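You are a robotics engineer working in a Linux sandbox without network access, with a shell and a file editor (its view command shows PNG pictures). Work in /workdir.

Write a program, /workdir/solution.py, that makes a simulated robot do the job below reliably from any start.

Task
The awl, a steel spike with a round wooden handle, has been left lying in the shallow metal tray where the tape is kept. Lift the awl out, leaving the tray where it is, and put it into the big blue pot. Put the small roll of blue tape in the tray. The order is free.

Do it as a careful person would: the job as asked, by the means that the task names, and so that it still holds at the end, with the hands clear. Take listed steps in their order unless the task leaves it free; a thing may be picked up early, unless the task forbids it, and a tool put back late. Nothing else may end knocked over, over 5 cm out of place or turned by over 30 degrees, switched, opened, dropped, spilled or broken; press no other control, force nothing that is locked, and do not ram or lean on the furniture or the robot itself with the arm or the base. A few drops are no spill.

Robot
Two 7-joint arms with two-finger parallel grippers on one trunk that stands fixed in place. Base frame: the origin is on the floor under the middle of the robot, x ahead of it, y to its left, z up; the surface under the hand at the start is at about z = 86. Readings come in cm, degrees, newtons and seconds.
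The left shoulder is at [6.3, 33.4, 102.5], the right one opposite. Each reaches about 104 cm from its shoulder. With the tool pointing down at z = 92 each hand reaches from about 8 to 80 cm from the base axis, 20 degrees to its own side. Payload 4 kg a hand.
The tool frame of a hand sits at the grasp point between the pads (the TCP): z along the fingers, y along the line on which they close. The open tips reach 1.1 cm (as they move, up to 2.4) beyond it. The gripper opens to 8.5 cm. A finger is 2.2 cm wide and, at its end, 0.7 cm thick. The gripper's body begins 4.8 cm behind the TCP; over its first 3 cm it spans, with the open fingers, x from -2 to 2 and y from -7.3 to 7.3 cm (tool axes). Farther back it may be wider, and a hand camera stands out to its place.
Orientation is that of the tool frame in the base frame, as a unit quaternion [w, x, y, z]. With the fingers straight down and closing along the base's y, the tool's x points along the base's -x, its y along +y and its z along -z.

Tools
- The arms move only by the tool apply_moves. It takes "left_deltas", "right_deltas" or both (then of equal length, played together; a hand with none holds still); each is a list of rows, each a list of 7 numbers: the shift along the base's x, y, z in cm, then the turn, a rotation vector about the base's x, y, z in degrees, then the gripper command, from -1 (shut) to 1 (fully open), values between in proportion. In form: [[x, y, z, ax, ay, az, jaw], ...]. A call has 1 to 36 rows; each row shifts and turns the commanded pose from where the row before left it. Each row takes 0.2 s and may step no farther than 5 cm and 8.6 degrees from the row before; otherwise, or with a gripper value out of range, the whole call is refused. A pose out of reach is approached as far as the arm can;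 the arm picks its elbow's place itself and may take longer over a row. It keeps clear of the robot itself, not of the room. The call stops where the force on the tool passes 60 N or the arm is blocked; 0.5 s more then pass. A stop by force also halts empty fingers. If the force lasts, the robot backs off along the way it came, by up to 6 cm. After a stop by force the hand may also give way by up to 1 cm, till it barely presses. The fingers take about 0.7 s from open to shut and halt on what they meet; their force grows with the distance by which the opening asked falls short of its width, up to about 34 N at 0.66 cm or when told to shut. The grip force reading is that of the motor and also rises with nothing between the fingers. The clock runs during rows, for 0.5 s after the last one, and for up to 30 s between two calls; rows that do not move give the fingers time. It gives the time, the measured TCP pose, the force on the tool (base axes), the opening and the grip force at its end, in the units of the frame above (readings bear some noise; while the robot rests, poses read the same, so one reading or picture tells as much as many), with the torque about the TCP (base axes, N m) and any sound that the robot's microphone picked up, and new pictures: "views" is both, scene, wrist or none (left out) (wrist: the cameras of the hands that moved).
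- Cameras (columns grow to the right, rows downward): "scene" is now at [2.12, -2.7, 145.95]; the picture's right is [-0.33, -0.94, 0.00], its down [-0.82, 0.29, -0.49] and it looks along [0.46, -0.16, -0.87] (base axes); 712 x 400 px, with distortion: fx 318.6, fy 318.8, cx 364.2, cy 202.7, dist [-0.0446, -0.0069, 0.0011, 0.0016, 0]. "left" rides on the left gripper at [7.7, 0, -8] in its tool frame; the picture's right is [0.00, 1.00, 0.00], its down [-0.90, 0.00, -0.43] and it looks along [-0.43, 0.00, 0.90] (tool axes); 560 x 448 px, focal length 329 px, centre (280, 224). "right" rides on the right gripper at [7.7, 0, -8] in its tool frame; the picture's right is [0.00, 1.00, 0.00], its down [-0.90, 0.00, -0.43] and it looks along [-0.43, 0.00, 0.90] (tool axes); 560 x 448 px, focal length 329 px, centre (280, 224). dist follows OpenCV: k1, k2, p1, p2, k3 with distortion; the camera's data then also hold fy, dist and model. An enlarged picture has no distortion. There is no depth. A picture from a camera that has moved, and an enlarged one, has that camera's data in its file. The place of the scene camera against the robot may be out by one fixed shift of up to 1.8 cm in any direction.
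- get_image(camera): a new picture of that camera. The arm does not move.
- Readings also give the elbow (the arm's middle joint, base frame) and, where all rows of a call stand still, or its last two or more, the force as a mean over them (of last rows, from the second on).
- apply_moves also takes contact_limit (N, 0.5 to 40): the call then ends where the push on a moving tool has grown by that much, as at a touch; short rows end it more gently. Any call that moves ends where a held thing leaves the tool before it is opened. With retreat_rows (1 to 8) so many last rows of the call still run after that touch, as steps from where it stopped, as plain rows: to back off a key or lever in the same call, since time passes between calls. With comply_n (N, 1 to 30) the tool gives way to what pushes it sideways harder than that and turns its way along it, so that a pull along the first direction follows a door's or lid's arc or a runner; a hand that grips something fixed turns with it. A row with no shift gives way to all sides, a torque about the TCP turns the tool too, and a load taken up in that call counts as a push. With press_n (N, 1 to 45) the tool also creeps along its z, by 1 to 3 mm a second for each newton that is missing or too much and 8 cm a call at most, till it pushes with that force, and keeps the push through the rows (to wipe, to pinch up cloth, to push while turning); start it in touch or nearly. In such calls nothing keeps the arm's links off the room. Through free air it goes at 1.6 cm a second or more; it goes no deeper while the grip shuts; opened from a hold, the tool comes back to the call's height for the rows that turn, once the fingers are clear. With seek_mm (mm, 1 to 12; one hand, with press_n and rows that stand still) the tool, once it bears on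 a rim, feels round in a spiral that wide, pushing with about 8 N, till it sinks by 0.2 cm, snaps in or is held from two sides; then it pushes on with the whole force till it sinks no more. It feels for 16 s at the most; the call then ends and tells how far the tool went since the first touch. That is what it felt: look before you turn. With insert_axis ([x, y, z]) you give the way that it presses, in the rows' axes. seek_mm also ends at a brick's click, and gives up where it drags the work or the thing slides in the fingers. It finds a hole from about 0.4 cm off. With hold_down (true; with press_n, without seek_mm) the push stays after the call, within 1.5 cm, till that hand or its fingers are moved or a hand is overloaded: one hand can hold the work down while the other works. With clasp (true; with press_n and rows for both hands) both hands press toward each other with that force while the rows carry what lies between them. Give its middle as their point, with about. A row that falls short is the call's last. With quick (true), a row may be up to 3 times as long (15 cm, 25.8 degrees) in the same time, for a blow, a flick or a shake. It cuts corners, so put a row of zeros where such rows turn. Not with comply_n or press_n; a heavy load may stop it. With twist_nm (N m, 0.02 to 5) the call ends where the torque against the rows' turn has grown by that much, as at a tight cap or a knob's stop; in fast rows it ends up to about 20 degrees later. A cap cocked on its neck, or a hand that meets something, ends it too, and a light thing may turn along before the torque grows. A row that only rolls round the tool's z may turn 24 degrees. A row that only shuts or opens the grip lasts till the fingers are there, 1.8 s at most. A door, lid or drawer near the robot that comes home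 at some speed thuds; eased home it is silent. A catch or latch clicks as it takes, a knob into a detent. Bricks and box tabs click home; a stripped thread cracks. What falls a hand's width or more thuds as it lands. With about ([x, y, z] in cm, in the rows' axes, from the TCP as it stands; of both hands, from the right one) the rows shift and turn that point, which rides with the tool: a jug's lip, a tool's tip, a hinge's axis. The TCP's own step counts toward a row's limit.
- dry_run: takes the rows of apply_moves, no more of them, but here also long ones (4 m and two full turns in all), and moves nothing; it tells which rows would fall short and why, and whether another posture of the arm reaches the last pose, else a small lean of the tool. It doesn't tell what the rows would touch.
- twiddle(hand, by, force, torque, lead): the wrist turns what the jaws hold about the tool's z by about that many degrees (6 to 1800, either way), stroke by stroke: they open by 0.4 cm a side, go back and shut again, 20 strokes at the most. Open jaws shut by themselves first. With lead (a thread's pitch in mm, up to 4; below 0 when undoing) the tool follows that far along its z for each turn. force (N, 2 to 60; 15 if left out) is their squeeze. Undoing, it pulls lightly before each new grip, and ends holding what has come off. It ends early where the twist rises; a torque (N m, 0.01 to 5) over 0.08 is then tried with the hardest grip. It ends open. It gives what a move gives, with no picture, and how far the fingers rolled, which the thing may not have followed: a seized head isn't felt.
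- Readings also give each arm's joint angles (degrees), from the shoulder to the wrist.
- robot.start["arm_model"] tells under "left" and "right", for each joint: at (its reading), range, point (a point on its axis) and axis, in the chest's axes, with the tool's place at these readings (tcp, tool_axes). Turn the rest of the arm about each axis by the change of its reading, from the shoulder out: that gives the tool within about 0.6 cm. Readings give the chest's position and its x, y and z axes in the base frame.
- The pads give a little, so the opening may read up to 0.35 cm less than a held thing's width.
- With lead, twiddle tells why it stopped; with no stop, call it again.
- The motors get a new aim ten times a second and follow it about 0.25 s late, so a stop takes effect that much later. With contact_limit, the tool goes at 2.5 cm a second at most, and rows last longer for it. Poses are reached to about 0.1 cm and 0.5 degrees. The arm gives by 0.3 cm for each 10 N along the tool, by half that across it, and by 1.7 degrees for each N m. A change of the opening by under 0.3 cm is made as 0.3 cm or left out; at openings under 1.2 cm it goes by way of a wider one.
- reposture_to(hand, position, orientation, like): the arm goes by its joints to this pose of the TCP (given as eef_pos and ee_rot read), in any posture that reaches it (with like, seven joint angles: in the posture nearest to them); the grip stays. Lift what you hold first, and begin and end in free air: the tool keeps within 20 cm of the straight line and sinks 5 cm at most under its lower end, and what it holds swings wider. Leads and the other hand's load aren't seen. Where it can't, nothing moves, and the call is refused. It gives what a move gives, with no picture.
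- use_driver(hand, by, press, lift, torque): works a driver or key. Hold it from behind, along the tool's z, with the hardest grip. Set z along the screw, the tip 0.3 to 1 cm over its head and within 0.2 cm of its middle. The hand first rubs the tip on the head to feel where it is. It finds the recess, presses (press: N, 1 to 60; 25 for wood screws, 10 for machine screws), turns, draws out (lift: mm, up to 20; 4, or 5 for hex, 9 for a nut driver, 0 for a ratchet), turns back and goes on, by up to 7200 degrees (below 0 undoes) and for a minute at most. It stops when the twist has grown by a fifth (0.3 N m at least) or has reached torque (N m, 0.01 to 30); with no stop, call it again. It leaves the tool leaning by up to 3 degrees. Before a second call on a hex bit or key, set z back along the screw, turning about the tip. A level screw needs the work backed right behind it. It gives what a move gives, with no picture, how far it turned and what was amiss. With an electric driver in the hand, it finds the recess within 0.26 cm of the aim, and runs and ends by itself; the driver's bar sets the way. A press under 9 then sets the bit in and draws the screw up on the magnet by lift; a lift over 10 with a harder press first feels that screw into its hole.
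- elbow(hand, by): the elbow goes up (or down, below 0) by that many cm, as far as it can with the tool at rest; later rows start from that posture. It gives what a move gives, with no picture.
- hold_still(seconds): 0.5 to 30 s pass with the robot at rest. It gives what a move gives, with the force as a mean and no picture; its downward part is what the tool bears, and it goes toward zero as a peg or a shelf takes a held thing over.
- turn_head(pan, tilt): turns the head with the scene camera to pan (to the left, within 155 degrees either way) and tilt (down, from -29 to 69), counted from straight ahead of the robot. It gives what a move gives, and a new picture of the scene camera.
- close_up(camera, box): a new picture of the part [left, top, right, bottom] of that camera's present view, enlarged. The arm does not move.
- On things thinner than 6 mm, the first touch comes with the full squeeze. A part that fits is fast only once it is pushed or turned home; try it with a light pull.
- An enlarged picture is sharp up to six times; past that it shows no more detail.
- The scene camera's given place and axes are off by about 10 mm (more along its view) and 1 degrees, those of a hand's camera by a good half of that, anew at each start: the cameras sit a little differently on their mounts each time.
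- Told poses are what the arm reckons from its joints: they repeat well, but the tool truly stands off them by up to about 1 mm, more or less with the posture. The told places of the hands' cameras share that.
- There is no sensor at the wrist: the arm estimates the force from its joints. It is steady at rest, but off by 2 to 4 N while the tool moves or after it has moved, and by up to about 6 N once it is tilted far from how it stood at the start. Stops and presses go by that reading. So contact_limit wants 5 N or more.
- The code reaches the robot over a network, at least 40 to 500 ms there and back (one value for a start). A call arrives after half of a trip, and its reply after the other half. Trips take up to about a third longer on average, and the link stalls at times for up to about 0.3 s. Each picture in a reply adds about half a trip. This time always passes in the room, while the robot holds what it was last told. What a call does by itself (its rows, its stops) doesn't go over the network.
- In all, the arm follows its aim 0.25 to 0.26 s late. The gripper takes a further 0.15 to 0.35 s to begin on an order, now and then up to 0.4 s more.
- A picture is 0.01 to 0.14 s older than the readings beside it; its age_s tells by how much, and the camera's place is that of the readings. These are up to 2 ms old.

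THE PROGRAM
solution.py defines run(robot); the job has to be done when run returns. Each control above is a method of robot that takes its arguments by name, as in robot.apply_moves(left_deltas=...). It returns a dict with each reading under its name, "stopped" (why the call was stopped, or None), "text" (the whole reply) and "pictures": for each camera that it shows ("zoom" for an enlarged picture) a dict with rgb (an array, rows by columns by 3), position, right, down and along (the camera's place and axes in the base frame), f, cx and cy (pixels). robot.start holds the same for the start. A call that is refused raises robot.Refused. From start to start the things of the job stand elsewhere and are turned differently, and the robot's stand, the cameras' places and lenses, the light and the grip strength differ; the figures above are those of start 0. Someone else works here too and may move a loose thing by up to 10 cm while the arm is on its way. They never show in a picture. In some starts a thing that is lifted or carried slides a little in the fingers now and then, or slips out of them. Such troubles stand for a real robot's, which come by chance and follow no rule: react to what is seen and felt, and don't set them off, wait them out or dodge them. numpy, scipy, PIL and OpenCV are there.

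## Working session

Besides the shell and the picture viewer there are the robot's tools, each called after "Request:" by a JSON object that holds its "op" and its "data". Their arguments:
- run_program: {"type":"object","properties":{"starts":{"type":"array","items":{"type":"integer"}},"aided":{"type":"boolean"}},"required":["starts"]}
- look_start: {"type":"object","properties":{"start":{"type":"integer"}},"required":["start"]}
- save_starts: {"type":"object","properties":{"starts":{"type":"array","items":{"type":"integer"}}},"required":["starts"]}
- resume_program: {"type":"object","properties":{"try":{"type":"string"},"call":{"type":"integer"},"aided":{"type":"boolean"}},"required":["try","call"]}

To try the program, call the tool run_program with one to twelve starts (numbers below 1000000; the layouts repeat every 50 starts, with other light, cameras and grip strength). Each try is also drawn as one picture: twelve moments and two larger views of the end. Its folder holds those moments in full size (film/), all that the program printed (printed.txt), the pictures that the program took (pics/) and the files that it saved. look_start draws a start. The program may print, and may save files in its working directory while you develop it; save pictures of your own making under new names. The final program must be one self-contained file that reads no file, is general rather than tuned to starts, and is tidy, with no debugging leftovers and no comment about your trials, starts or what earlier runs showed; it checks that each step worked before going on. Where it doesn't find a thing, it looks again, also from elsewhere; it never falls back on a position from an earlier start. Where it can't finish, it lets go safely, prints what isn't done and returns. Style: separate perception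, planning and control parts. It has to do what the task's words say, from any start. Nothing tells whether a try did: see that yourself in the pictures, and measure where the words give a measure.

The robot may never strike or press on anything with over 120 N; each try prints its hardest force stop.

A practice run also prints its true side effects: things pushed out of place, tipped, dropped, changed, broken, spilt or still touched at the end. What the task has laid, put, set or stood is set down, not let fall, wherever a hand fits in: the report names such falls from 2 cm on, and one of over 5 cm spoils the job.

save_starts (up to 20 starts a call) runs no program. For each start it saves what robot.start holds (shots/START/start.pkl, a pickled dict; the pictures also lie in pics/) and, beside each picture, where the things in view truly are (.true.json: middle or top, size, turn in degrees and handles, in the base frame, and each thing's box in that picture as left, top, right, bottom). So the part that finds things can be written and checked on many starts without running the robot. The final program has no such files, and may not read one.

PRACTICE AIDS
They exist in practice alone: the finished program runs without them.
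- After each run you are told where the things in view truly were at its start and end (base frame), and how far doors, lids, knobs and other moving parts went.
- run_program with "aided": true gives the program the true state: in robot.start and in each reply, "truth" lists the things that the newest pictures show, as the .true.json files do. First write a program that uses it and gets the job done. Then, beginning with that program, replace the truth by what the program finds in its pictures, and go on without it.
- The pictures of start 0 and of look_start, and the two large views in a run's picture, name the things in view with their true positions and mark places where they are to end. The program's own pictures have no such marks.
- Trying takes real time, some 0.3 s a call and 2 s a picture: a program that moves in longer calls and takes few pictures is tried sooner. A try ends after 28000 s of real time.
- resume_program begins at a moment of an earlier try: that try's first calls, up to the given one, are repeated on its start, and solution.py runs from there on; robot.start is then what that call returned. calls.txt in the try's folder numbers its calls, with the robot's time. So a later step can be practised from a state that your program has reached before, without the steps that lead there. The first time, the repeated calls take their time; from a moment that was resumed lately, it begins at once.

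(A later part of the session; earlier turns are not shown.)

```bash
cd /workdir && ls -R src dev | head -40 && cat src/a_common.py
```

```text
dev:
aided1.py
base1.py
feat.py
lib.py
m1.png
m2.png
m3.png
meas.py
meas2.py
mont.py
rel.py
summ.py
t.png
t1.py
tile.py

src:
a_common.py
b_perception.py
"""Lift the awl out of the tray, stand it in the blue pot, and lay the blue tape in the tray.

Parts: geometry and models, perception, planning, control, and the job itself.
Lengths are in cm and angles in degrees, in the robot's base frame unless said otherwise.
"""
from collections import namedtuple
from itertools import combinations, product

import cv2
import numpy as np
from scipy.optimize import least_squares
from scipy.spatial.transform import Rotation

# ======================================================================================
# Geometry and models
# ======================================================================================

UP = np.array([0.0, 0.0, 1.0])
TOOL_DOWN = np.diag([-1.0, 1.0, -1.0])
NOMINAL_BENCH_Z = 86.0
WORKSPACE = ((10.0, 78.0), (-66.0, 66.0))

POT_RADIUS, POT_FOOT_RADIUS, POT_HEIGHT, POT_WALL, POT_FLOOR = 5.65, 4.95, 10.0, 0.25, 0.5
TRAY_HALF, TRAY_CORNER, TRAY_HEIGHT, TRAY_WALL, TRAY_FLOOR = (6.0, 4.25), 1.3, 2.2, 0.3, 0.4
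TAPE_RADIUS, TAPE_CORE_RADIUS, TAPE_HEIGHT = 3.1, 2.0, 1.9
# The awl's frame sits where its handle is gripped; x runs along the awl to the point.
AWL_POINT, AWL_FERRULE, AWL_BUTT, AWL_RADIUS = 10.8, 4.9, -2.8, 1.3
AWL_HANDLE = ((AWL_FERRULE, 0.7), (3.8, 0.7), (0.25, AWL_RADIUS), (-1.9, 1.22), (AWL_BUTT, 0.6))
FULL_OPENING = 8.5


def unit(v):
    return np.asarray(v, float) / np.linalg.norm(v)


def wrap(angle):
    return (angle + 180.0) % 360.0 - 180.0


def azimuth(v):
    return float(np.degrees(np.arctan2(v[1], v[0])))


def heading(angle):
    return np.array([np.cos(np.radians(angle)), np.sin(np.radians(angle)), 0.0])


def angle_between(a, b):
    return float(np.degrees(np.arctan2(np.linalg.norm(np.cross(a, b)), np.dot(a, b))))


def turn(rotation_vector):
    return Rotation.from_rotvec(rotation_vector, degrees=True).as_matrix()


def turn_vector(matrix):
    return Rotation.from_matrix(matrix).as_rotvec(degrees=True)


def swing(a, b):
    """The shortest rotation vector that takes direction a to direction b."""
    axis = np.cross(a, b)
    return axis / max(np.linalg.norm(axis), 1e-9) * angle_between(a, b)


def flat_distance(a, b):
    return float(np.linalg.norm((a - b)[:2]))


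class Pose(namedtuple("Pose", "p R")):
    """A place p and a rotation matrix R."""

    def apply(self, points):
        return np.asarray(points, float) @ self.R.T + self.p

    def local(self, points):
        return (np.asarray(points, float) - self.p) @ self.R

    def then(self, inner):
        return Pose(self.apply(inner.p), self.R @ inner.R)

    def inverse(self):
        return Pose(-self.p @ self.R, self.R.T)

    def shifted(self, shift):
        return Pose(self.p + shift, self.R)


def upright(x, y, z, yaw=0.0):
    return Pose(np.array([x, y, z], float), turn(yaw * UP))


def awl_pose(grip_point, yaw, rise):
    """The awl with its point towards azimuth yaw and raised by the angle rise."""
    return Pose(np.asarray(grip_point, float), turn(yaw * UP) @ turn([0.0, -rise, 0.0]))


def ring(radius, z, count=72):
    a = np.linspace(0.0, 2.0 * np.pi, count, endpoint=False)
    return np.column_stack([radius * np.cos(a), radius * np.sin(a), np.full(count, z)])


def tray_ring(grow=0.0):
    points = ring(TRAY_CORNER + grow, TRAY_HEIGHT - 0.1, 40) @ turn(4.5 * UP).T
    points[:, :2] += np.sign(points[:, :2]) * (np.array(TRAY_HALF) - TRAY_CORNER)
    return points


POT_POINTS = np.vstack([ring(POT_RADIUS, POT_HEIGHT), ring(POT_FOOT_RADIUS, 0.1)])
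TAPE_POINTS = np.vstack([ring(TAPE_RADIUS, z * TAPE_HEIGHT) for z in (-0.5, 0.5)])
HANDLE_POINTS = np.vstack([ring(r, x, 36)[:, [2, 0, 1]] for x, r in AWL_HANDLE])
SPIKE_POINTS = np.outer(np.linspace(AWL_FERRULE + 0.4, AWL_POINT, 16), [1.0, 0.0, 0.0])
AWL_POINTS = np.vstack([HANDLE_POINTS[::3], SPIKE_POINTS])


def finger_reach(opening):
    """How far the finger tips stand out beyond the grasp point."""
    return float(np.interp(opening, [0.0, 2.6, 3.6, 6.2, 7.3, 8.5], [2.4, 2.3, 2.25, 1.8, 1.45, 1.05]))


def hand_parts(opening):
    """The hand as six-sided solids in the tool frame, each as 2 x 2 x 2 corners; fingers first."""
    def solid(*ends):
        return np.array([[[(x, y, z) for y in ys] for x in xs] for z, xs, ys in ends])

    def box(zs, xs, ys):
        return solid((zs[0], xs, ys), (zs[1], xs, ys))

    w, tip = opening / 2.0, finger_reach(opening)
    finger = [box((tip, tip - 0.6), (-1.1, 1.1), (w, w + 0.7)),
              box((tip - 0.6, tip - 4.2), (-1.1, 1.1), (w, w + 1.3)),
              solid((tip - 4.2, (-1.4, 1.4), (w, w + 3.0)), (-7.8, (-2.0, 2.0), (0.6, 6.3 + 0.24 * w)))]
    body = [box((-4.7, -8.0), (-2.0, 2.0), (-4.4, 4.4)), box((-8.0, -24.0), (-5.5, 3.8), (-3.9, 3.9)),
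            box((-8.0, -12.5), (3.8, 9.8), (-1.5, 1.5)), box((-12.5, -18.0), (3.8, 8.0), (-4.7, 4.7))]
    return finger + [part * [1.0, -1.0, 1.0] for part in finger] + body
```

```bash
cd /workdir && cat src/b_perception.py
```

```text
# ======================================================================================
# Perception
# ======================================================================================

MAP_SCALE = 5.0  # pixels per cm in top-down maps
Fit = namedtuple("Fit", "pose support seen")


class Camera:
    """What has been learnt of one camera: the error of its mount and the bench's colour in it."""

    def __init__(self):
        self.mount = np.zeros(6)
        self.bench_colour = None


class View:
    """One picture with its geometry and its colour maps."""

    def __init__(self, picture, camera, bench_z, tool=None, opening=None):
        self.camera, self.tool = camera, tool
        axes = np.column_stack([picture["right"], picture["down"], picture["along"]])
        self.told = Pose(np.array(picture["position"], float), Rotation.from_matrix(axes).as_matrix())
        self.focal = np.array([picture["f"], picture.get("fy", picture["f"])])
        self.centre = np.array([picture["cx"], picture["cy"]]) - 0.5
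        self.distortion = np.array(picture.get("dist", np.zeros(5)), float)
        self.rgb = cv2.GaussianBlur(np.asarray(picture["rgb"], np.float32), (0, 0), 0.7)
        self.clear = np.zeros(self.rgb.shape[:2], np.float32)
        self.clear[3:-3, 3:-3] = 1.0
        if tool is not None:
            for part in hand_parts(opening)[:6]:
                self.hide(tool.apply(part.reshape(-1, 3)))
        if camera.bench_colour is None:
            grid = TopView(WORKSPACE, bench_z)
            colours = grid.read(self, self.rgb)[grid.read(self, self.clear) > 0.99]
            warmth = colours[:, 0] - colours[:, 2]
            camera.bench_colour = np.median(colours[warmth >= np.percentile(warmth, 60)], axis=0)
        red, green, blue = np.moveaxis(self.rgb / camera.bench_colour.astype(np.float32), 2, 0)
        self.blueness = np.log((blue + 0.06) / (red + 0.06))  # 0 on the bench, 0.5 on steel, 1.4 on blue
        self.blue = (self.blueness > 0.9) & (green > 1.2 * red)
        self.woodiness = 1.2 * red - 0.7 * blue - 0.5 - self.blueness  # 0 on the bench, 1 on the handle

    @property
    def eye(self):
        return self.told.then(Pose(self.camera.mount[:3], turn(self.camera.mount[3:])))

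    def project(self, points):
        local = self.eye.local(points)
        xy = np.clip(local[..., :2] / np.maximum(local[..., 2:], 1e-3), -1.8, 1.8)
        if self.distortion.any():
            k1, k2, p1, p2, k3 = self.distortion
            x, y, r2 = xy[..., 0], xy[..., 1], np.minimum((xy ** 2).sum(-1), 2.5)
            xy = xy * (1 + r2 * (k1 + r2 * (k2 + r2 * k3)))[..., None] + np.stack(
                [2 * p1 * x * y + p2 * (r2 + 2 * x * x), p1 * (r2 + 2 * y * y) + 2 * p2 * x * y], -1)
        return xy * self.focal + self.centre

    def at_height(self, pixels, z):
        """Where the rays of these pixels meet the level z."""
        xy = (np.asarray(pixels, float).reshape(-1, 2) - self.centre) / self.focal
        if self.distortion.any():
            xy = cv2.undistortPoints(xy[:, None], np.eye(3), self.distortion)[:, 0]
        eye = self.eye
        rays = np.column_stack([xy, np.ones(len(xy))]) @ eye.R.T
        return eye.p + rays * ((z - eye.p[2]) / np.minimum(rays[:, 2:], -1e-3))

    def region(self, points, margin=0):
        """The mask of the pixels that a convex thing covers."""
        mask = np.zeros(self.clear.shape, np.uint8)
        hull = cv2.convexHull(np.round(self.project(points)).astype(np.int32))
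        cv2.fillConvexPoly(mask, hull, 1)
        if margin:
            cv2.polylines(mask, [hull], True, 1, 2 * margin)
        return mask > 0

    def hide(self, points):
        """Mark what lies behind a convex thing as not to be seen."""
        self.clear[self.region(points, 4)] = 0.0

    def scale_at(self, point):
        return self.focal[0] / np.linalg.norm(point - self.eye.p)


def sample(image, pixels):
    pixels = np.atleast_3d(pixels.T).T if pixels.ndim == 2 else pixels
    return cv2.remap(image, pixels.reshape(len(pixels), -1, 2).astype(np.float32), None, cv2.INTER_LINEAR)


class TopView:
    """A level grid over the bench; rows run along x and columns along y."""

    def __init__(self, bounds, z):
        xs, ys = (np.arange(low, high, 1.0 / MAP_SCALE) for low, high in bounds)
        self.points = np.stack([*np.meshgrid(xs, ys, indexing="ij"), np.full((len(xs), len(ys)), z)], -1)

    def read(self, view, image):
        blur = 0.4 * view.scale_at(np.array([*view.eye.p[:2], self.points[0, 0, 2]])) / MAP_SCALE
        return sample(cv2.GaussianBlur(image, (0, 0), blur), view.project(self.points))


def around(point, reach):
    return (point[0] - reach, point[0] + reach), (point[1] - reach, point[1] + reach)


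def in_workspace(point):
    return all(low <= value <= high for value, (low, high) in zip(point, WORKSPACE))


# ---- Calibration of the hand cameras on the grain of the bench ------------------------

def bench_matches(views, bench_z, search):
    """Pixels that show the same spot of bare bench in two views, for each pair of views."""
    grid, half, step = TopView(WORKSPACE, bench_z), 11, 10
    reach = int(search * MAP_SCALE)
    maps = []
    for view in views:
        grey = np.log(grid.read(view, view.rgb.sum(2)) + 20.0)
        bare = grid.read(view, view.clear * (view.blueness < 0.45)) > 0.9
        usable = cv2.erode(bare.astype(np.uint8), np.ones((2 * half + 5,) * 2, np.uint8)) > 0
        maps.append((cv2.GaussianBlur(grey, (0, 0), 0.8) - cv2.GaussianBlur(grey, (0, 0), 4.0), usable))
    matches, edge = [], half + reach
    for i, j in combinations(range(len(views)), 2):
        (first, usable_first), (second, usable_second) = maps[i], maps[j]
        here, there = [], []
        for r, c in np.argwhere((usable_first & usable_second)[edge:-edge:step, edge:-edge:step]) * step + edge:
            score = cv2.matchTemplate(second[r - edge:r + edge + 1, c - edge:c + edge + 1],
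                                      first[r - half:r + half + 1, c - half:c + half + 1], cv2.TM_CCOEFF_NORMED)
            a, b = np.unravel_index(score.argmax(), score.shape)
            if score[a, b] > 0.65 and 0 < min(a, b) and max(a, b) < 2 * reach:
                shift = [a - reach + peak_offset(*score[a - 1:a + 2, b]), b - reach + peak_offset(*score[a, b - 1:b + 2])]
                here.append(grid.points[r, c])
                there.append(grid.points[r, c] + np.array([*shift, 0.0]) / MAP_SCALE)
        if here:
            matches.append((views[i], views[i].project(here), views[j], views[j].project(there)))
    return matches


def peak_offset(before, top, after):
    return np.clip(0.5 * (before - after) / np.minimum(before - 2.0 * top + after, -1e-6), -0.5, 0.5)


def calibrate(views_by_camera):
    """Correct the cameras' mounts so that their views of the bench agree.

    Gives the bench's height and, for each camera, how many spots agree to a millimetre or so.
    """
    cameras = [views[0].camera for views in views_by_camera]
    spread = np.array([0.4, 0.4, 0.5, 0.7, 0.7, 0.7] * len(cameras) + [0.15])
    values = np.zeros(len(spread))

    def gaps(values):
        for k, camera in enumerate(cameras):
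            camera.mount = values[6 * k:6 * k + 6].copy()
        z = NOMINAL_BENCH_Z + values[-1]
        return [np.vstack([np.zeros((0, 2))] + [(a.at_height(pa, z) - b.at_height(pb, z))[:, :2]
                                                for a, pa, b, pb in pairs]) for pairs in matches]

    for search, tolerance in ((3.0, 0.4), (1.0, 0.1)):
        matches = [bench_matches(views, NOMINAL_BENCH_Z + values[-1], search) for views in views_by_camera]
        values = least_squares(lambda v: np.concatenate([np.vstack(gaps(v)).ravel() / tolerance, v / spread]),
                               values, loss="cauchy", x_scale=spread).x
        agreeing = [int((np.linalg.norm(gap, axis=1) < 0.15).sum()) for gap in gaps(values)]
    return NOMINAL_BENCH_Z + values[-1], agreeing


# ---- Fitting a thing's outline to the edges in a picture --------------------------------

def outline(view, pose, points, count=80):
    """Evenly spaced points of a convex thing's outline (in its own frame), with their outward normals."""
    pixels = view.project(pose.apply(points))
    order = cv2.convexHull(pixels.astype(np.float32), returnPoints=False)[:, 0]
    order = np.append(order, order[0])
    sides = np.diff(pixels[order], axis=0)
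    lengths = np.maximum(np.linalg.norm(sides, axis=1), 1e-6)
    ends = np.cumsum(lengths)
    along = (np.arange(count) + 0.5) / count * ends[-1]
    k = np.searchsorted(ends, along)
    share = ((ends[k] - along) / lengths[k])[:, None]
    normals = sides[k][:, ::-1] * [1.0, -1.0] / lengths[k, None]
    return share * points[order[k]] + (1.0 - share) * points[order[k + 1]], normals


Contour = namedtuple("Contour", "points normals image contrast is_line")


def find_edges(view, pose, contour, search):
    """Search across a contour for the fall in its image (or, for a line, the ridge).

    Gives the pixels found, which of them are real edges, and which places could be seen at all.
    """
    pixels = view.project(pose.apply(contour.points))
    gap = 2 + int(contour.is_line * 0.12 * view.scale_at(pose.p))
    offsets = np.arange(-search - gap - 1, search + gap + 2)
    tracks = pixels[:, None] + offsets[:, None] * contour.normals[:, None]
    values, clear = sample(contour.image, tracks), sample(view.clear, tracks) > 0.99
    inner, middle, outer = values[:, :-2 * gap], values[:, gap:-gap], values[:, 2 * gap:]
    strength = middle - np.maximum(inner, outer) if contour.is_line else inner - outer
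    clear = clear[:, :-2 * gap] & clear[:, 2 * gap:]
    offsets = offsets[gap:-gap]
    peaks = (strength[:, 1:-1] >= strength[:, :-2]) & (strength[:, 1:-1] >= strength[:, 2:]) & clear[:, 1:-1]
    merit = peaks * np.minimum(strength[:, 1:-1], 4.0 * contour.contrast) / (1.0 + (offsets[1:-1] / search) ** 2)
    rows, best = np.arange(len(pixels)), merit.argmax(1) + 1
    shift = offsets[best] + peak_offset(*(strength[rows, best + k] for k in (-1, 0, 1)))
    found = (merit.max(1) > 0) & (strength[rows, best] > contour.contrast)
    return pixels + shift[:, None] * contour.normals, found, clear[:, search + 1]


def fit_outline(view, contours_of, place, spread, reach):
    """Refine the pose place(0) until the contours lie on edges.

    spread is how far each of place's arguments is expected to go, reach how far off (cm) the edges may be.
    """
    spread = np.array(spread, float)
    values = np.zeros(len(spread))
    scale = view.scale_at(place(values).p)
    for search in np.geomspace(max(reach * scale, 4.0), 3.0, 6).round().astype(int):
        pose = place(values)
        contours = contours_of(view, pose)
        edges = [find_edges(view, pose, contour, search) for contour in contours]
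        target, found, seen = (np.concatenate(parts) for parts in zip(*edges))
        points, normals = (np.concatenate([c[k] for c in contours]) for k in (0, 1))

        def misses(values):
            return ((view.project(place(values).apply(points)) - target) * normals).sum(1)

        for _ in range(3):
            miss = misses(values)
            slopes = np.column_stack([(misses(values + step) - miss) / 0.01 for step in 0.01 * np.diag(spread)])
            weight = 0.25 * found / (1.0 + (miss / (0.3 * search)) ** 2)
            values = values - spread * np.linalg.solve(slopes.T @ (weight[:, None] * slopes) + np.eye(len(spread)),
                                                       slopes.T @ (weight * miss) + values / spread)
    agree = found & seen & (np.abs(misses(values)) < 1.0 + 0.06 * scale)
    return Fit(place(values), agree.sum() / max(seen.sum(), 1), seen.mean())


def best_fit(fits, support, seen):
    fits = [fit for fit in fits if fit.support >= support and fit.seen >= seen and in_workspace(fit.pose.p)]
    return max(fits, key=lambda fit: fit.support * fit.seen ** 0.25, default=None)


def sweep(grid, layers, yaws, count):
    """The best few (point, yaw) for a pattern on a top view.

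    Each layer is (map, plus, minus, full): the mean over the polygon plus should exceed that over
    the polygons minus by full. The layers' scores are multiplied.
    """
    size = int(12.0 * MAP_SCALE)

    def mean_over(polygons, yaw, without=()):
        kernel = np.zeros((2 * size + 1,) * 2, np.uint8)
        for value, shapes in ((255, polygons), (0, without)):
            for shape in shapes:
                corners = (np.array(shape)[:, :2] @ turn(yaw * UP)[:2, :2].T)[:, ::-1] * MAP_SCALE + size
                cv2.fillPoly(kernel, [np.round(corners * 16).astype(np.int32)], value, shift=4)
        return kernel.astype(np.float32) / kernel.sum()

    scores = np.ones((len(yaws), *grid.points.shape[:2]), np.float32)
    for (k, yaw), (image, plus, minus, full) in product(enumerate(yaws), layers):
        kernel = mean_over(plus[:1], yaw, plus[1:]) - mean_over(minus, yaw, plus[:1])
        scores[k] *= np.maximum(cv2.filter2D(image, -1, kernel) / full, 0.02)
    top, hits = scores.max(0), []
    for _ in range(count):
        r, c = np.unravel_index(top.argmax(), top.shape)
        hits.append((grid.points[r, c], yaws[scores[:, r, c].argmax()], float(top[r, c])))
        top[np.linalg.norm(grid.points - grid.points[r, c], axis=2) < 2.5] = 0.0
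    return hits


# ---- The four things ---------------------------------------------------------------------

def blue_patches(view, height, least_area, most_area):
    """The middles of the blue patches whose size (cm^2) suits a thing at this height."""
    mask = cv2.morphologyEx((view.blue & (view.clear > 0)).astype(np.uint8), cv2.MORPH_OPEN, np.ones((2, 2), np.uint8))
    middles = []
    for border in cv2.findContours(mask, cv2.RETR_EXTERNAL, cv2.CHAIN_APPROX_SIMPLE)[0]:
        moments = cv2.moments(cv2.convexHull(border))
        if moments["m00"] > 30:
            middle = view.at_height([moments["m10"] / moments["m00"], moments["m01"] / moments["m00"]], height)[0]
            if in_workspace(middle) and least_area < moments["m00"] / view.scale_at(middle) ** 2 < most_area:
                middles.append(middle)
    return middles


def blue_share(view, points):
    inside = view.region(points) & (view.clear > 0)
    return float(view.blue[inside].mean()) if inside.any() else 0.0


def find_pot(view, bench_z, expected=None):
    def contours(view, pose):
        return [Contour(*outline(view, pose, POT_POINTS, 120), view.blueness, 0.25, False)]

    guesses = blue_patches(view, bench_z + 0.6 * POT_HEIGHT, 25.0, 600.0) + ([expected.p] if expected else [])
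    fits = [fit_outline(view, contours, lambda v: upright(g[0] + v[0], g[1] + v[1], bench_z), (3.0, 3.0), 3.0)
            for g in guesses]
    return best_fit([fit for fit in fits if blue_share(view, fit.pose.apply(POT_POINTS)) > 0.5], 0.6, 0.25)


def tape_contours(view, pose):
    facing = np.sign(pose.local(view.eye.p)[2])
    core = ring(TAPE_CORE_RADIUS, facing * TAPE_HEIGHT / 2.0)
    return [Contour(*outline(view, pose, TAPE_POINTS), view.blueness, 0.3, False),
            Contour(*outline(view, pose, core, 50), -view.blueness, 0.3, False)]


def find_tape(view, bench_z):
    """The tape lying flat or, failing that, leaning on something or standing on its edge."""
    def tilted(middle, tilt):
        return lambda v: Pose(middle + v[:3], turn(tilt + np.array([v[3], v[4], 0.0])))

    def ring_fit(fits):
        return best_fit([fit for fit in fits if 0.35 < blue_share(view, fit.pose.apply(TAPE_POINTS))], 0.7, 0.45)

    middles = blue_patches(view, bench_z + TAPE_HEIGHT / 2.0, 8.0, 110.0)
    lying = ring_fit([fit_outline(view, tape_contours, tilted(middle, 0.0), (2.0, 2.0, 0.3, 4.0, 4.0), 1.5)
                      for middle in middles])
    if lying and lying.support > 0.85:
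        return lying
    fits = [lying] if lying else []
    for middle, angle, side in product(middles, (30.0, 85.0), range(0, 360, 45)):
        start = view.at_height(view.project(middle), bench_z + 1.0 + 2.2 * np.sin(np.radians(angle)))[0]
        fits.append(fit_outline(view, tape_contours, tilted(start, angle * heading(side)), (2, 2, 1, 15, 15), 1.2))
    return ring_fit(fits)


def find_tray(view, bench_z, expected=None):
    def contours(view, pose):
        return [Contour(*outline(view, pose, tray_ring(), 100), steel, 0.1, False)]

    steel = np.where(cv2.dilate(view.blue.astype(np.uint8), np.ones((3, 3))), 0.2, np.clip(view.blueness, -0.1, 0.8))
    steel = steel.astype(np.float32)
    grid = TopView(around(expected.p, 20.0) if expected else WORKSPACE, bench_z + TRAY_HEIGHT)
    image = grid.read(view, np.minimum(steel, 0.45) * view.clear + 0.15 * (1.0 - view.clear))
    layer = (image, [tray_ring(), tray_ring(-0.7)], [tray_ring(1.0)], 0.3)
    fits = [fit_outline(view, contours, lambda v: upright(p[0] + v[0], p[1] + v[1], bench_z, yaw + v[2]), (1, 1, 5), 0.6)
            for p, yaw, _ in sweep(grid, [layer], np.arange(0.0, 180.0, 7.5), 4)]
    return best_fit(fits, 0.6, 0.4)


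def awl_contours(view, pose):
    along = np.diff(view.project(pose.apply(SPIKE_POINTS[[0, -1]])), axis=0)[0]
    across = np.tile(unit([along[1], -along[0]]), (len(SPIKE_POINTS), 1))
    return [Contour(*outline(view, pose, HANDLE_POINTS, 70), view.woodiness, 0.15, False),
            Contour(SPIKE_POINTS, across, view.blueness, 0.06, True)]


def awl_candidates(view, bench_z, bounds, count):
    """Places that look like a wooden handle with a steel spike, as (grip point, yaw, score)."""
    def strip(x0, x1, half):
        return [(x0, -half), (x1, -half), (x1, half), (x0, half)]

    grid = TopView(bounds, bench_z + AWL_RADIUS + 0.3)
    handle = [(x, r) for x, r in AWL_HANDLE] + [(x, -r) for x, r in AWL_HANDLE[::-1]]
    wood = grid.read(view, np.clip(view.woodiness, -0.3, 0.8) * view.clear)
    steel = grid.read(view, np.clip(view.blueness, -0.2, 0.7) * view.clear)
    ridge = cv2.dilate(cv2.morphologyEx(steel, cv2.MORPH_TOPHAT, np.ones((5, 5))), np.ones((3, 3)))
    layers = [(wood, [handle], [strip(AWL_BUTT - 1.0, AWL_FERRULE + 1.5, 2.0)], 0.5),
              (ridge, [strip(AWL_FERRULE + 1.0, AWL_POINT - 0.5, 0.25)], [strip(AWL_FERRULE + 1.0, AWL_POINT, 1.4)], 0.1)]
    return sweep(grid, layers, np.arange(0.0, 360.0, 6.0), count)


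def find_lying_awl(view, bench_z, bounds):
    fits = []
    for point, yaw, score in awl_candidates(view, bench_z, bounds, 3):
        if score > 0.15:
            fits.append(refit_awl(view, awl_pose(point, yaw, 2.0), (1.0, 1.0, 0.3, 6.0, 6.0), 0.6))
    return best_fit(fits, 0.6, 0.6)


def refit_awl(view, pose, spread, reach):
    """The awl's pose near the given one; spread is along, across and up in its frame, then yaw and rise."""
    return fit_outline(view, awl_contours, lambda v: pose.then(awl_pose(v[:3], v[3], v[4])), spread, reach)
```

```bash
cd /workdir && cat dev/lib.py dev/t1.py; cat dev/aided1.py
```

```text
import pickle,glob,numpy as np,cv2,time,sys
src=''.join(open(f).read() for f in sorted(glob.glob('/workdir/src/[ab]_*.py')))
exec(src)
def tool_of(r,side):
    w,x,y,z=r[side+'_ee_rot']; return Pose(np.array(r[side+'_eef_pos'],float),Rotation.from_quat([x,y,z,w]).as_matrix())
def mkview(r,c,cams,z=86.0):
    if c=='scene': return View(r['pictures'][c],cams[c],z)
    return View(r['pictures'][c],cams[c],z,tool_of(r,c),r[c+'_gripper_width'])
def truth(r): return {t['name']:t for t in r['truth'] if 'centre' in t}
def draw(view,items,zoom=1):
    im=np.clip(view.rgb*(0.6+0.4*view.clear[...,None]),0,255).astype('u1')[...,::-1].copy()
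    if zoom!=1: im=cv2.resize(im,None,fx=zoom,fy=zoom)
    for pose,pts in items:
        P,_=outline(view,pose,pts)
        for u in view.project(pose.apply(P)): cv2.circle(im,tuple(np.round((u+.5)*zoom-.5).astype(int)),1,(0,255,0),-1)
        if pts is HANDLE_POINTS:
            for u in view.project(pose.apply(SPIKE_POINTS[::3])): cv2.circle(im,tuple(np.round((u+.5)*zoom-.5).astype(int)),1,(0,0,255),-1)
    return im
def tile(ims,nc,out='/workdir/dev/t.png'):
    h=max(i.shape[0] for i in ims); w=max(i.shape[1] for i in ims); M=np.zeros((h*((len(ims)+nc-1)//nc),w*nc,3),'u1')
    for k,i in enumerate(ims): M[k//nc*h:k//nc*h+i.shape[0],k%nc*w:k%nc*w+i.shape[1]]=i
    cv2.imwrite(out,M)
from lib import *
for f in sorted(glob.glob('/workdir/runs/006_*/log.pkl')):
    log=pickle.load(open(f,'rb')); cams={c:Camera() for c in('left','right','scene')}
    rs=[r for n,t,r in log if t in('start','cal')]
    t0=time.time()
    z,ag=calibrate([[mkview(r,c,cams) for r in rs] for c in('left','right')])
    print(f.split('/')[-2],round(z,2),ag,cams['left'].mount.round(2),cams['right'].mount.round(2),round(time.time()-t0,1),cams['left'].bench_colour.round())
    pickle.dump((z,{c:(v.mount,v.bench_colour) for c,v in cams.items()}),open(f.replace('log.pkl','cal.pkl'),'wb'))
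import numpy as np, pickle
from scipy.spatial.transform import Rotation as Rot

UP = np.array([0., 0., 1.])
DOWN = np.diag([-1., 1., -1.])
TABLE = 86.0
def unit(v): v = np.asarray(v, float); return v / np.linalg.norm(v)
def rot(axis, deg): return Rot.from_rotvec(unit(axis) * np.radians(deg)).as_matrix()
def wrap(a): return (a + 180) % 360 - 180
def azim(v): return np.degrees(np.arctan2(v[1], v[0]))
def heading(a): return np.array([np.cos(np.radians(a)), np.sin(np.radians(a)), 0.])

def split(R):
    z = R[:, 2]; ax = np.cross(-UP, z); s = np.linalg.norm(ax)
    lean = ax / s * np.arctan2(s, -z[2]) if s > 1e-9 else np.zeros(3)
    flat = Rot.from_rotvec(-lean).as_matrix() @ R @ DOWN
    return lean, azim(flat[:, 0])
def join(lean, yaw): return Rot.from_rotvec(lean).as_matrix() @ rot(UP, yaw) @ DOWN

class Link:
    def __init__(s, robot): s.robot = robot; s.r = dict(robot.start); s.n = 0; s.log = []
    def call(s, name, tag='', **kw):
        r = getattr(s.robot, name)(**kw); s.n += 1
        s.r.update(r)
        if name != 'dry_run':
            s.log.append((s.n, tag, {k: v for k, v in r.items() if k != 'pictures'}))
        extra = [l for l in r['text'].split('\n') if not l.startswith(('left_', 'right_', 'chest', 'head pan', 'time', 'truth'))]
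        th = {t['name']: (t['centre'], t.get('yaw'), t.get('tilt')) for t in r.get('truth', []) if 'centre' in t and t['name'] in ('awl', 'slop pot', 'insulating tape', 'scrap tray')}
        print(s.n, name, tag, r.get('time'), r['stopped'], extra, th if name != 'dry_run' else '')
        return r
    def truth(s, name):
        return [t for t in s.r['truth'] if t['name'] == name and 'centre' in t][0]

class Arm:
    def __init__(s, link, side):
        s.link, s.side = link, side; s.sign = 1 if side == 'left' else -1
        s.shoulder = np.array([6., 33. * s.sign, 102.5]); s.jaw = 1.0
    @property
    def pos(s): return np.array(s.link.r[s.side + '_eef_pos'])
    @property
    def R(s):
        w, x, y, z = s.link.r[s.side + '_ee_rot']; return Rot.from_quat([x, y, z, w]).as_matrix()
    @property
    def width(s): return s.link.r[s.side + '_gripper_width']
    def yaw_of(s, p, R):
        mid = azim(p - 31 * R[:, 2] - s.shoulder) + 180 * s.sign
        lean, yaw = split(R); return lean, mid + wrap(yaw - mid)
    def rows(s, way, step=3.0, turn=7.0):
        p0, R0 = s.pos, s.R; rows = []
        for p1, R1 in way:
            l0, y0 = s.yaw_of(p0, R0); l1, y1 = s.yaw_of(p1, R1)
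            ang = np.hypot(np.degrees(np.linalg.norm(l1 - l0)), y1 - y0) * 1.1
            n = max(1, int(np.ceil(max(np.linalg.norm(p1 - p0) / step, ang / turn))))
            Rp = R0
            for k in range(1, n + 1):
                t = k / n; Rk = join(l0 + t * (l1 - l0), y0 + t * (y1 - y0))
                rows.append([*((p1 - p0) / n), *Rot.from_matrix(Rk @ Rp.T).as_rotvec(degrees=True), s.jaw]); Rp = Rk
            p0, R0 = p1, R1
        return [[float(x) for x in r] for r in rows]
    def play(s, rows, tag='', views=None, **kw):
        while rows:
            part, rows = rows[:36], rows[36:]
            k = dict(kw); k[s.side + '_deltas'] = part
            if views and not rows: k['views'] = views
            r = s.link.call('apply_moves', tag, **k)
            print('     ', s.side, r[s.side + '_eef_pos'], 'w', s.width, 'F', r[s.side + '_ft_force'], r[s.side + '_finger_force'], 'q', r[s.side + '_joint angles'], 'elbow', r[s.side + '_elbow'])
            if r['stopped']: break
        return r
    def go(s, way, tag='', step=3.0, turn=7.0, **kw):
        r = s.play(s.rows(way, step, turn), tag, **kw)
        print('      err', (s.pos - way[-1][0]).round(2), Rot.from_matrix(s.R @ way[-1][1].T).as_rotvec(degrees=True).round(1))
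        return r
    def grip(s, width, tag='', **kw):
        s.jaw = float(np.clip(width / 4.25 - 1, -1, 1)); return s.play([[0, 0, 0, 0, 0, 0, s.jaw]] * 3, tag, **kw)

def run(robot):
    L = Link(robot); left, right = Arm(L, 'left'), Arm(L, 'right')
    try: job(L, left, right)
    finally: pickle.dump(L.log, open('log.pkl', 'wb'))

def job(L, left, right):
    L.call('turn_head', pan=0, tilt=52)
    Z = np.zeros(3)
    left.go([(np.array([36, 26, 113.]), join(np.radians([0, 15, 0]), 45))], 'cal', views='wrist')
    left.go([(np.array([36, 40, 113.]), join(np.radians([-15, 0, 0]), 100))], 'cal', views='wrist')
    right.go([(np.array([38, -14, 113.]), join(np.radians([0, 15, 0]), -45))], 'cal', views='wrist')
    a = L.truth('awl')
    d = heading(a['yaw']) * np.cos(np.radians(7.2)) + UP * np.sin(np.radians(7.2))
    tip = np.array(a['centre']) + 6.8 * d
    R = rot(np.cross(-UP, d), 25) @ join(Z, a['yaw'])
    right.go([(tip - 10.7 * d + 13 * UP, join(Z, a['yaw']))], 'look', views='both')
    a = L.truth('awl')
    d = heading(a['yaw']) * np.cos(np.radians(7.2)) + UP * np.sin(np.radians(7.2))
    tip = np.array(a['centre']) + 6.8 * d
    R = rot(np.cross(-UP, d), 25) @ join(Z, a['yaw'])
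    g = tip - 10.8 * d - 1.6 * R[:, 2]
    right.jaw = 0.0
    right.go([(g + 5 * UP, R)], 'hover', views='both')
    right.go([(g, R)], 'down', step=1.0, contact_limit=8, views='wrist')
    right.grip(0, 'shut', views='both')
    tip_t, d_t = right.R.T @ (tip - right.pos), right.R.T @ d
    right.go([(g + 6 * UP, R)], 'lift', step=1.5, views='both')
    def hold(tip, az, phi):
        dd = -UP * np.cos(np.radians(phi)) + heading(az) * np.sin(np.radians(phi))
        Rr = rot(UP, az - a['yaw']) @ R
        dn = Rr @ d_t
        Rr = rot(np.cross(dn, dd), np.degrees(np.arccos(dn @ dd))) @ Rr
        return tip - Rr @ tip_t, Rr
    c = np.array([*L.truth('slop pot')['centre'][:2], TABLE]); az = -100
    right.go([(g + 15 * UP, R), hold(c + 14 * UP - 4 * heading(az), az, 65)], 'carry', views='both')
    c = np.array([*L.truth('slop pot')['centre'][:2], TABLE])
    right.go([hold(c + 12 * UP + 3 * heading(az), az, 40)], 'over', step=2, views='both')
    c = np.array([*L.truth('slop pot')['centre'][:2], TABLE])
    right.go([hold(c + 4 * UP + 3.3 * heading(az), az, 38)], 'in', step=1.5, views='both', contact_limit=8)
    right.go([hold(c + 1.0 * UP + 4.0 * heading(az), az, 39)], 'in', step=1, views='both', contact_limit=8)
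    right.grip(3.6, 'open', views='both')
    right.go([(right.pos - 3 * right.R[:, 2], right.R), (right.pos - 3 * right.R[:, 2] + 6 * UP, right.R)], 'out', step=1.5)
    right.jaw = 1.0
    right.go([(c + 24 * UP - 4 * heading(az + 180), join(Z, az))], 'check', views='both')
    L.call('close_up', camera='right', box=[180, 70, 380, 230])
    right.go([(np.array([34, -42, 115.]), join(Z, -90))], 'park', views='scene')
    t = np.array(L.truth('insulating tape')['centre'])
    yaw = azim(t - left.shoulder) + 70
    left.go([(t + 13 * UP, join(Z, yaw))], 'look', views='both')
    t = np.array(L.truth('insulating tape')['centre'])
    g = np.array([t[0], t[1], TABLE + 2.2])
    left.go([(g + 4 * UP, join(Z, yaw))], 'hover', views='both')
    left.go([(g, join(Z, yaw))], 'down', step=1, contact_limit=8, views='wrist')
    left.grip(0, 'shut', views='both')
    left.go([(g + 5 * UP, join(Z, yaw))], 'lift', step=1.5, views='wrist')
    y = np.array(L.truth('scrap tray')['centre']); p = np.array([y[0], y[1], g[2] + 0.5])
    left.go([(p + 4.5 * UP + [7, 0, 0], join(Z, 0))], 'carry', views='both')
    left.go([(p + 4.5 * UP, join(Z, 0))], 'over', views='both')
    left.go([(p, join(Z, 0))], 'set', step=1, contact_limit=8, views='wrist')
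    left.grip(7.3, 'open')
    left.go([(p + 13 * UP, join(Z, 0))], 'check', views='both')
```

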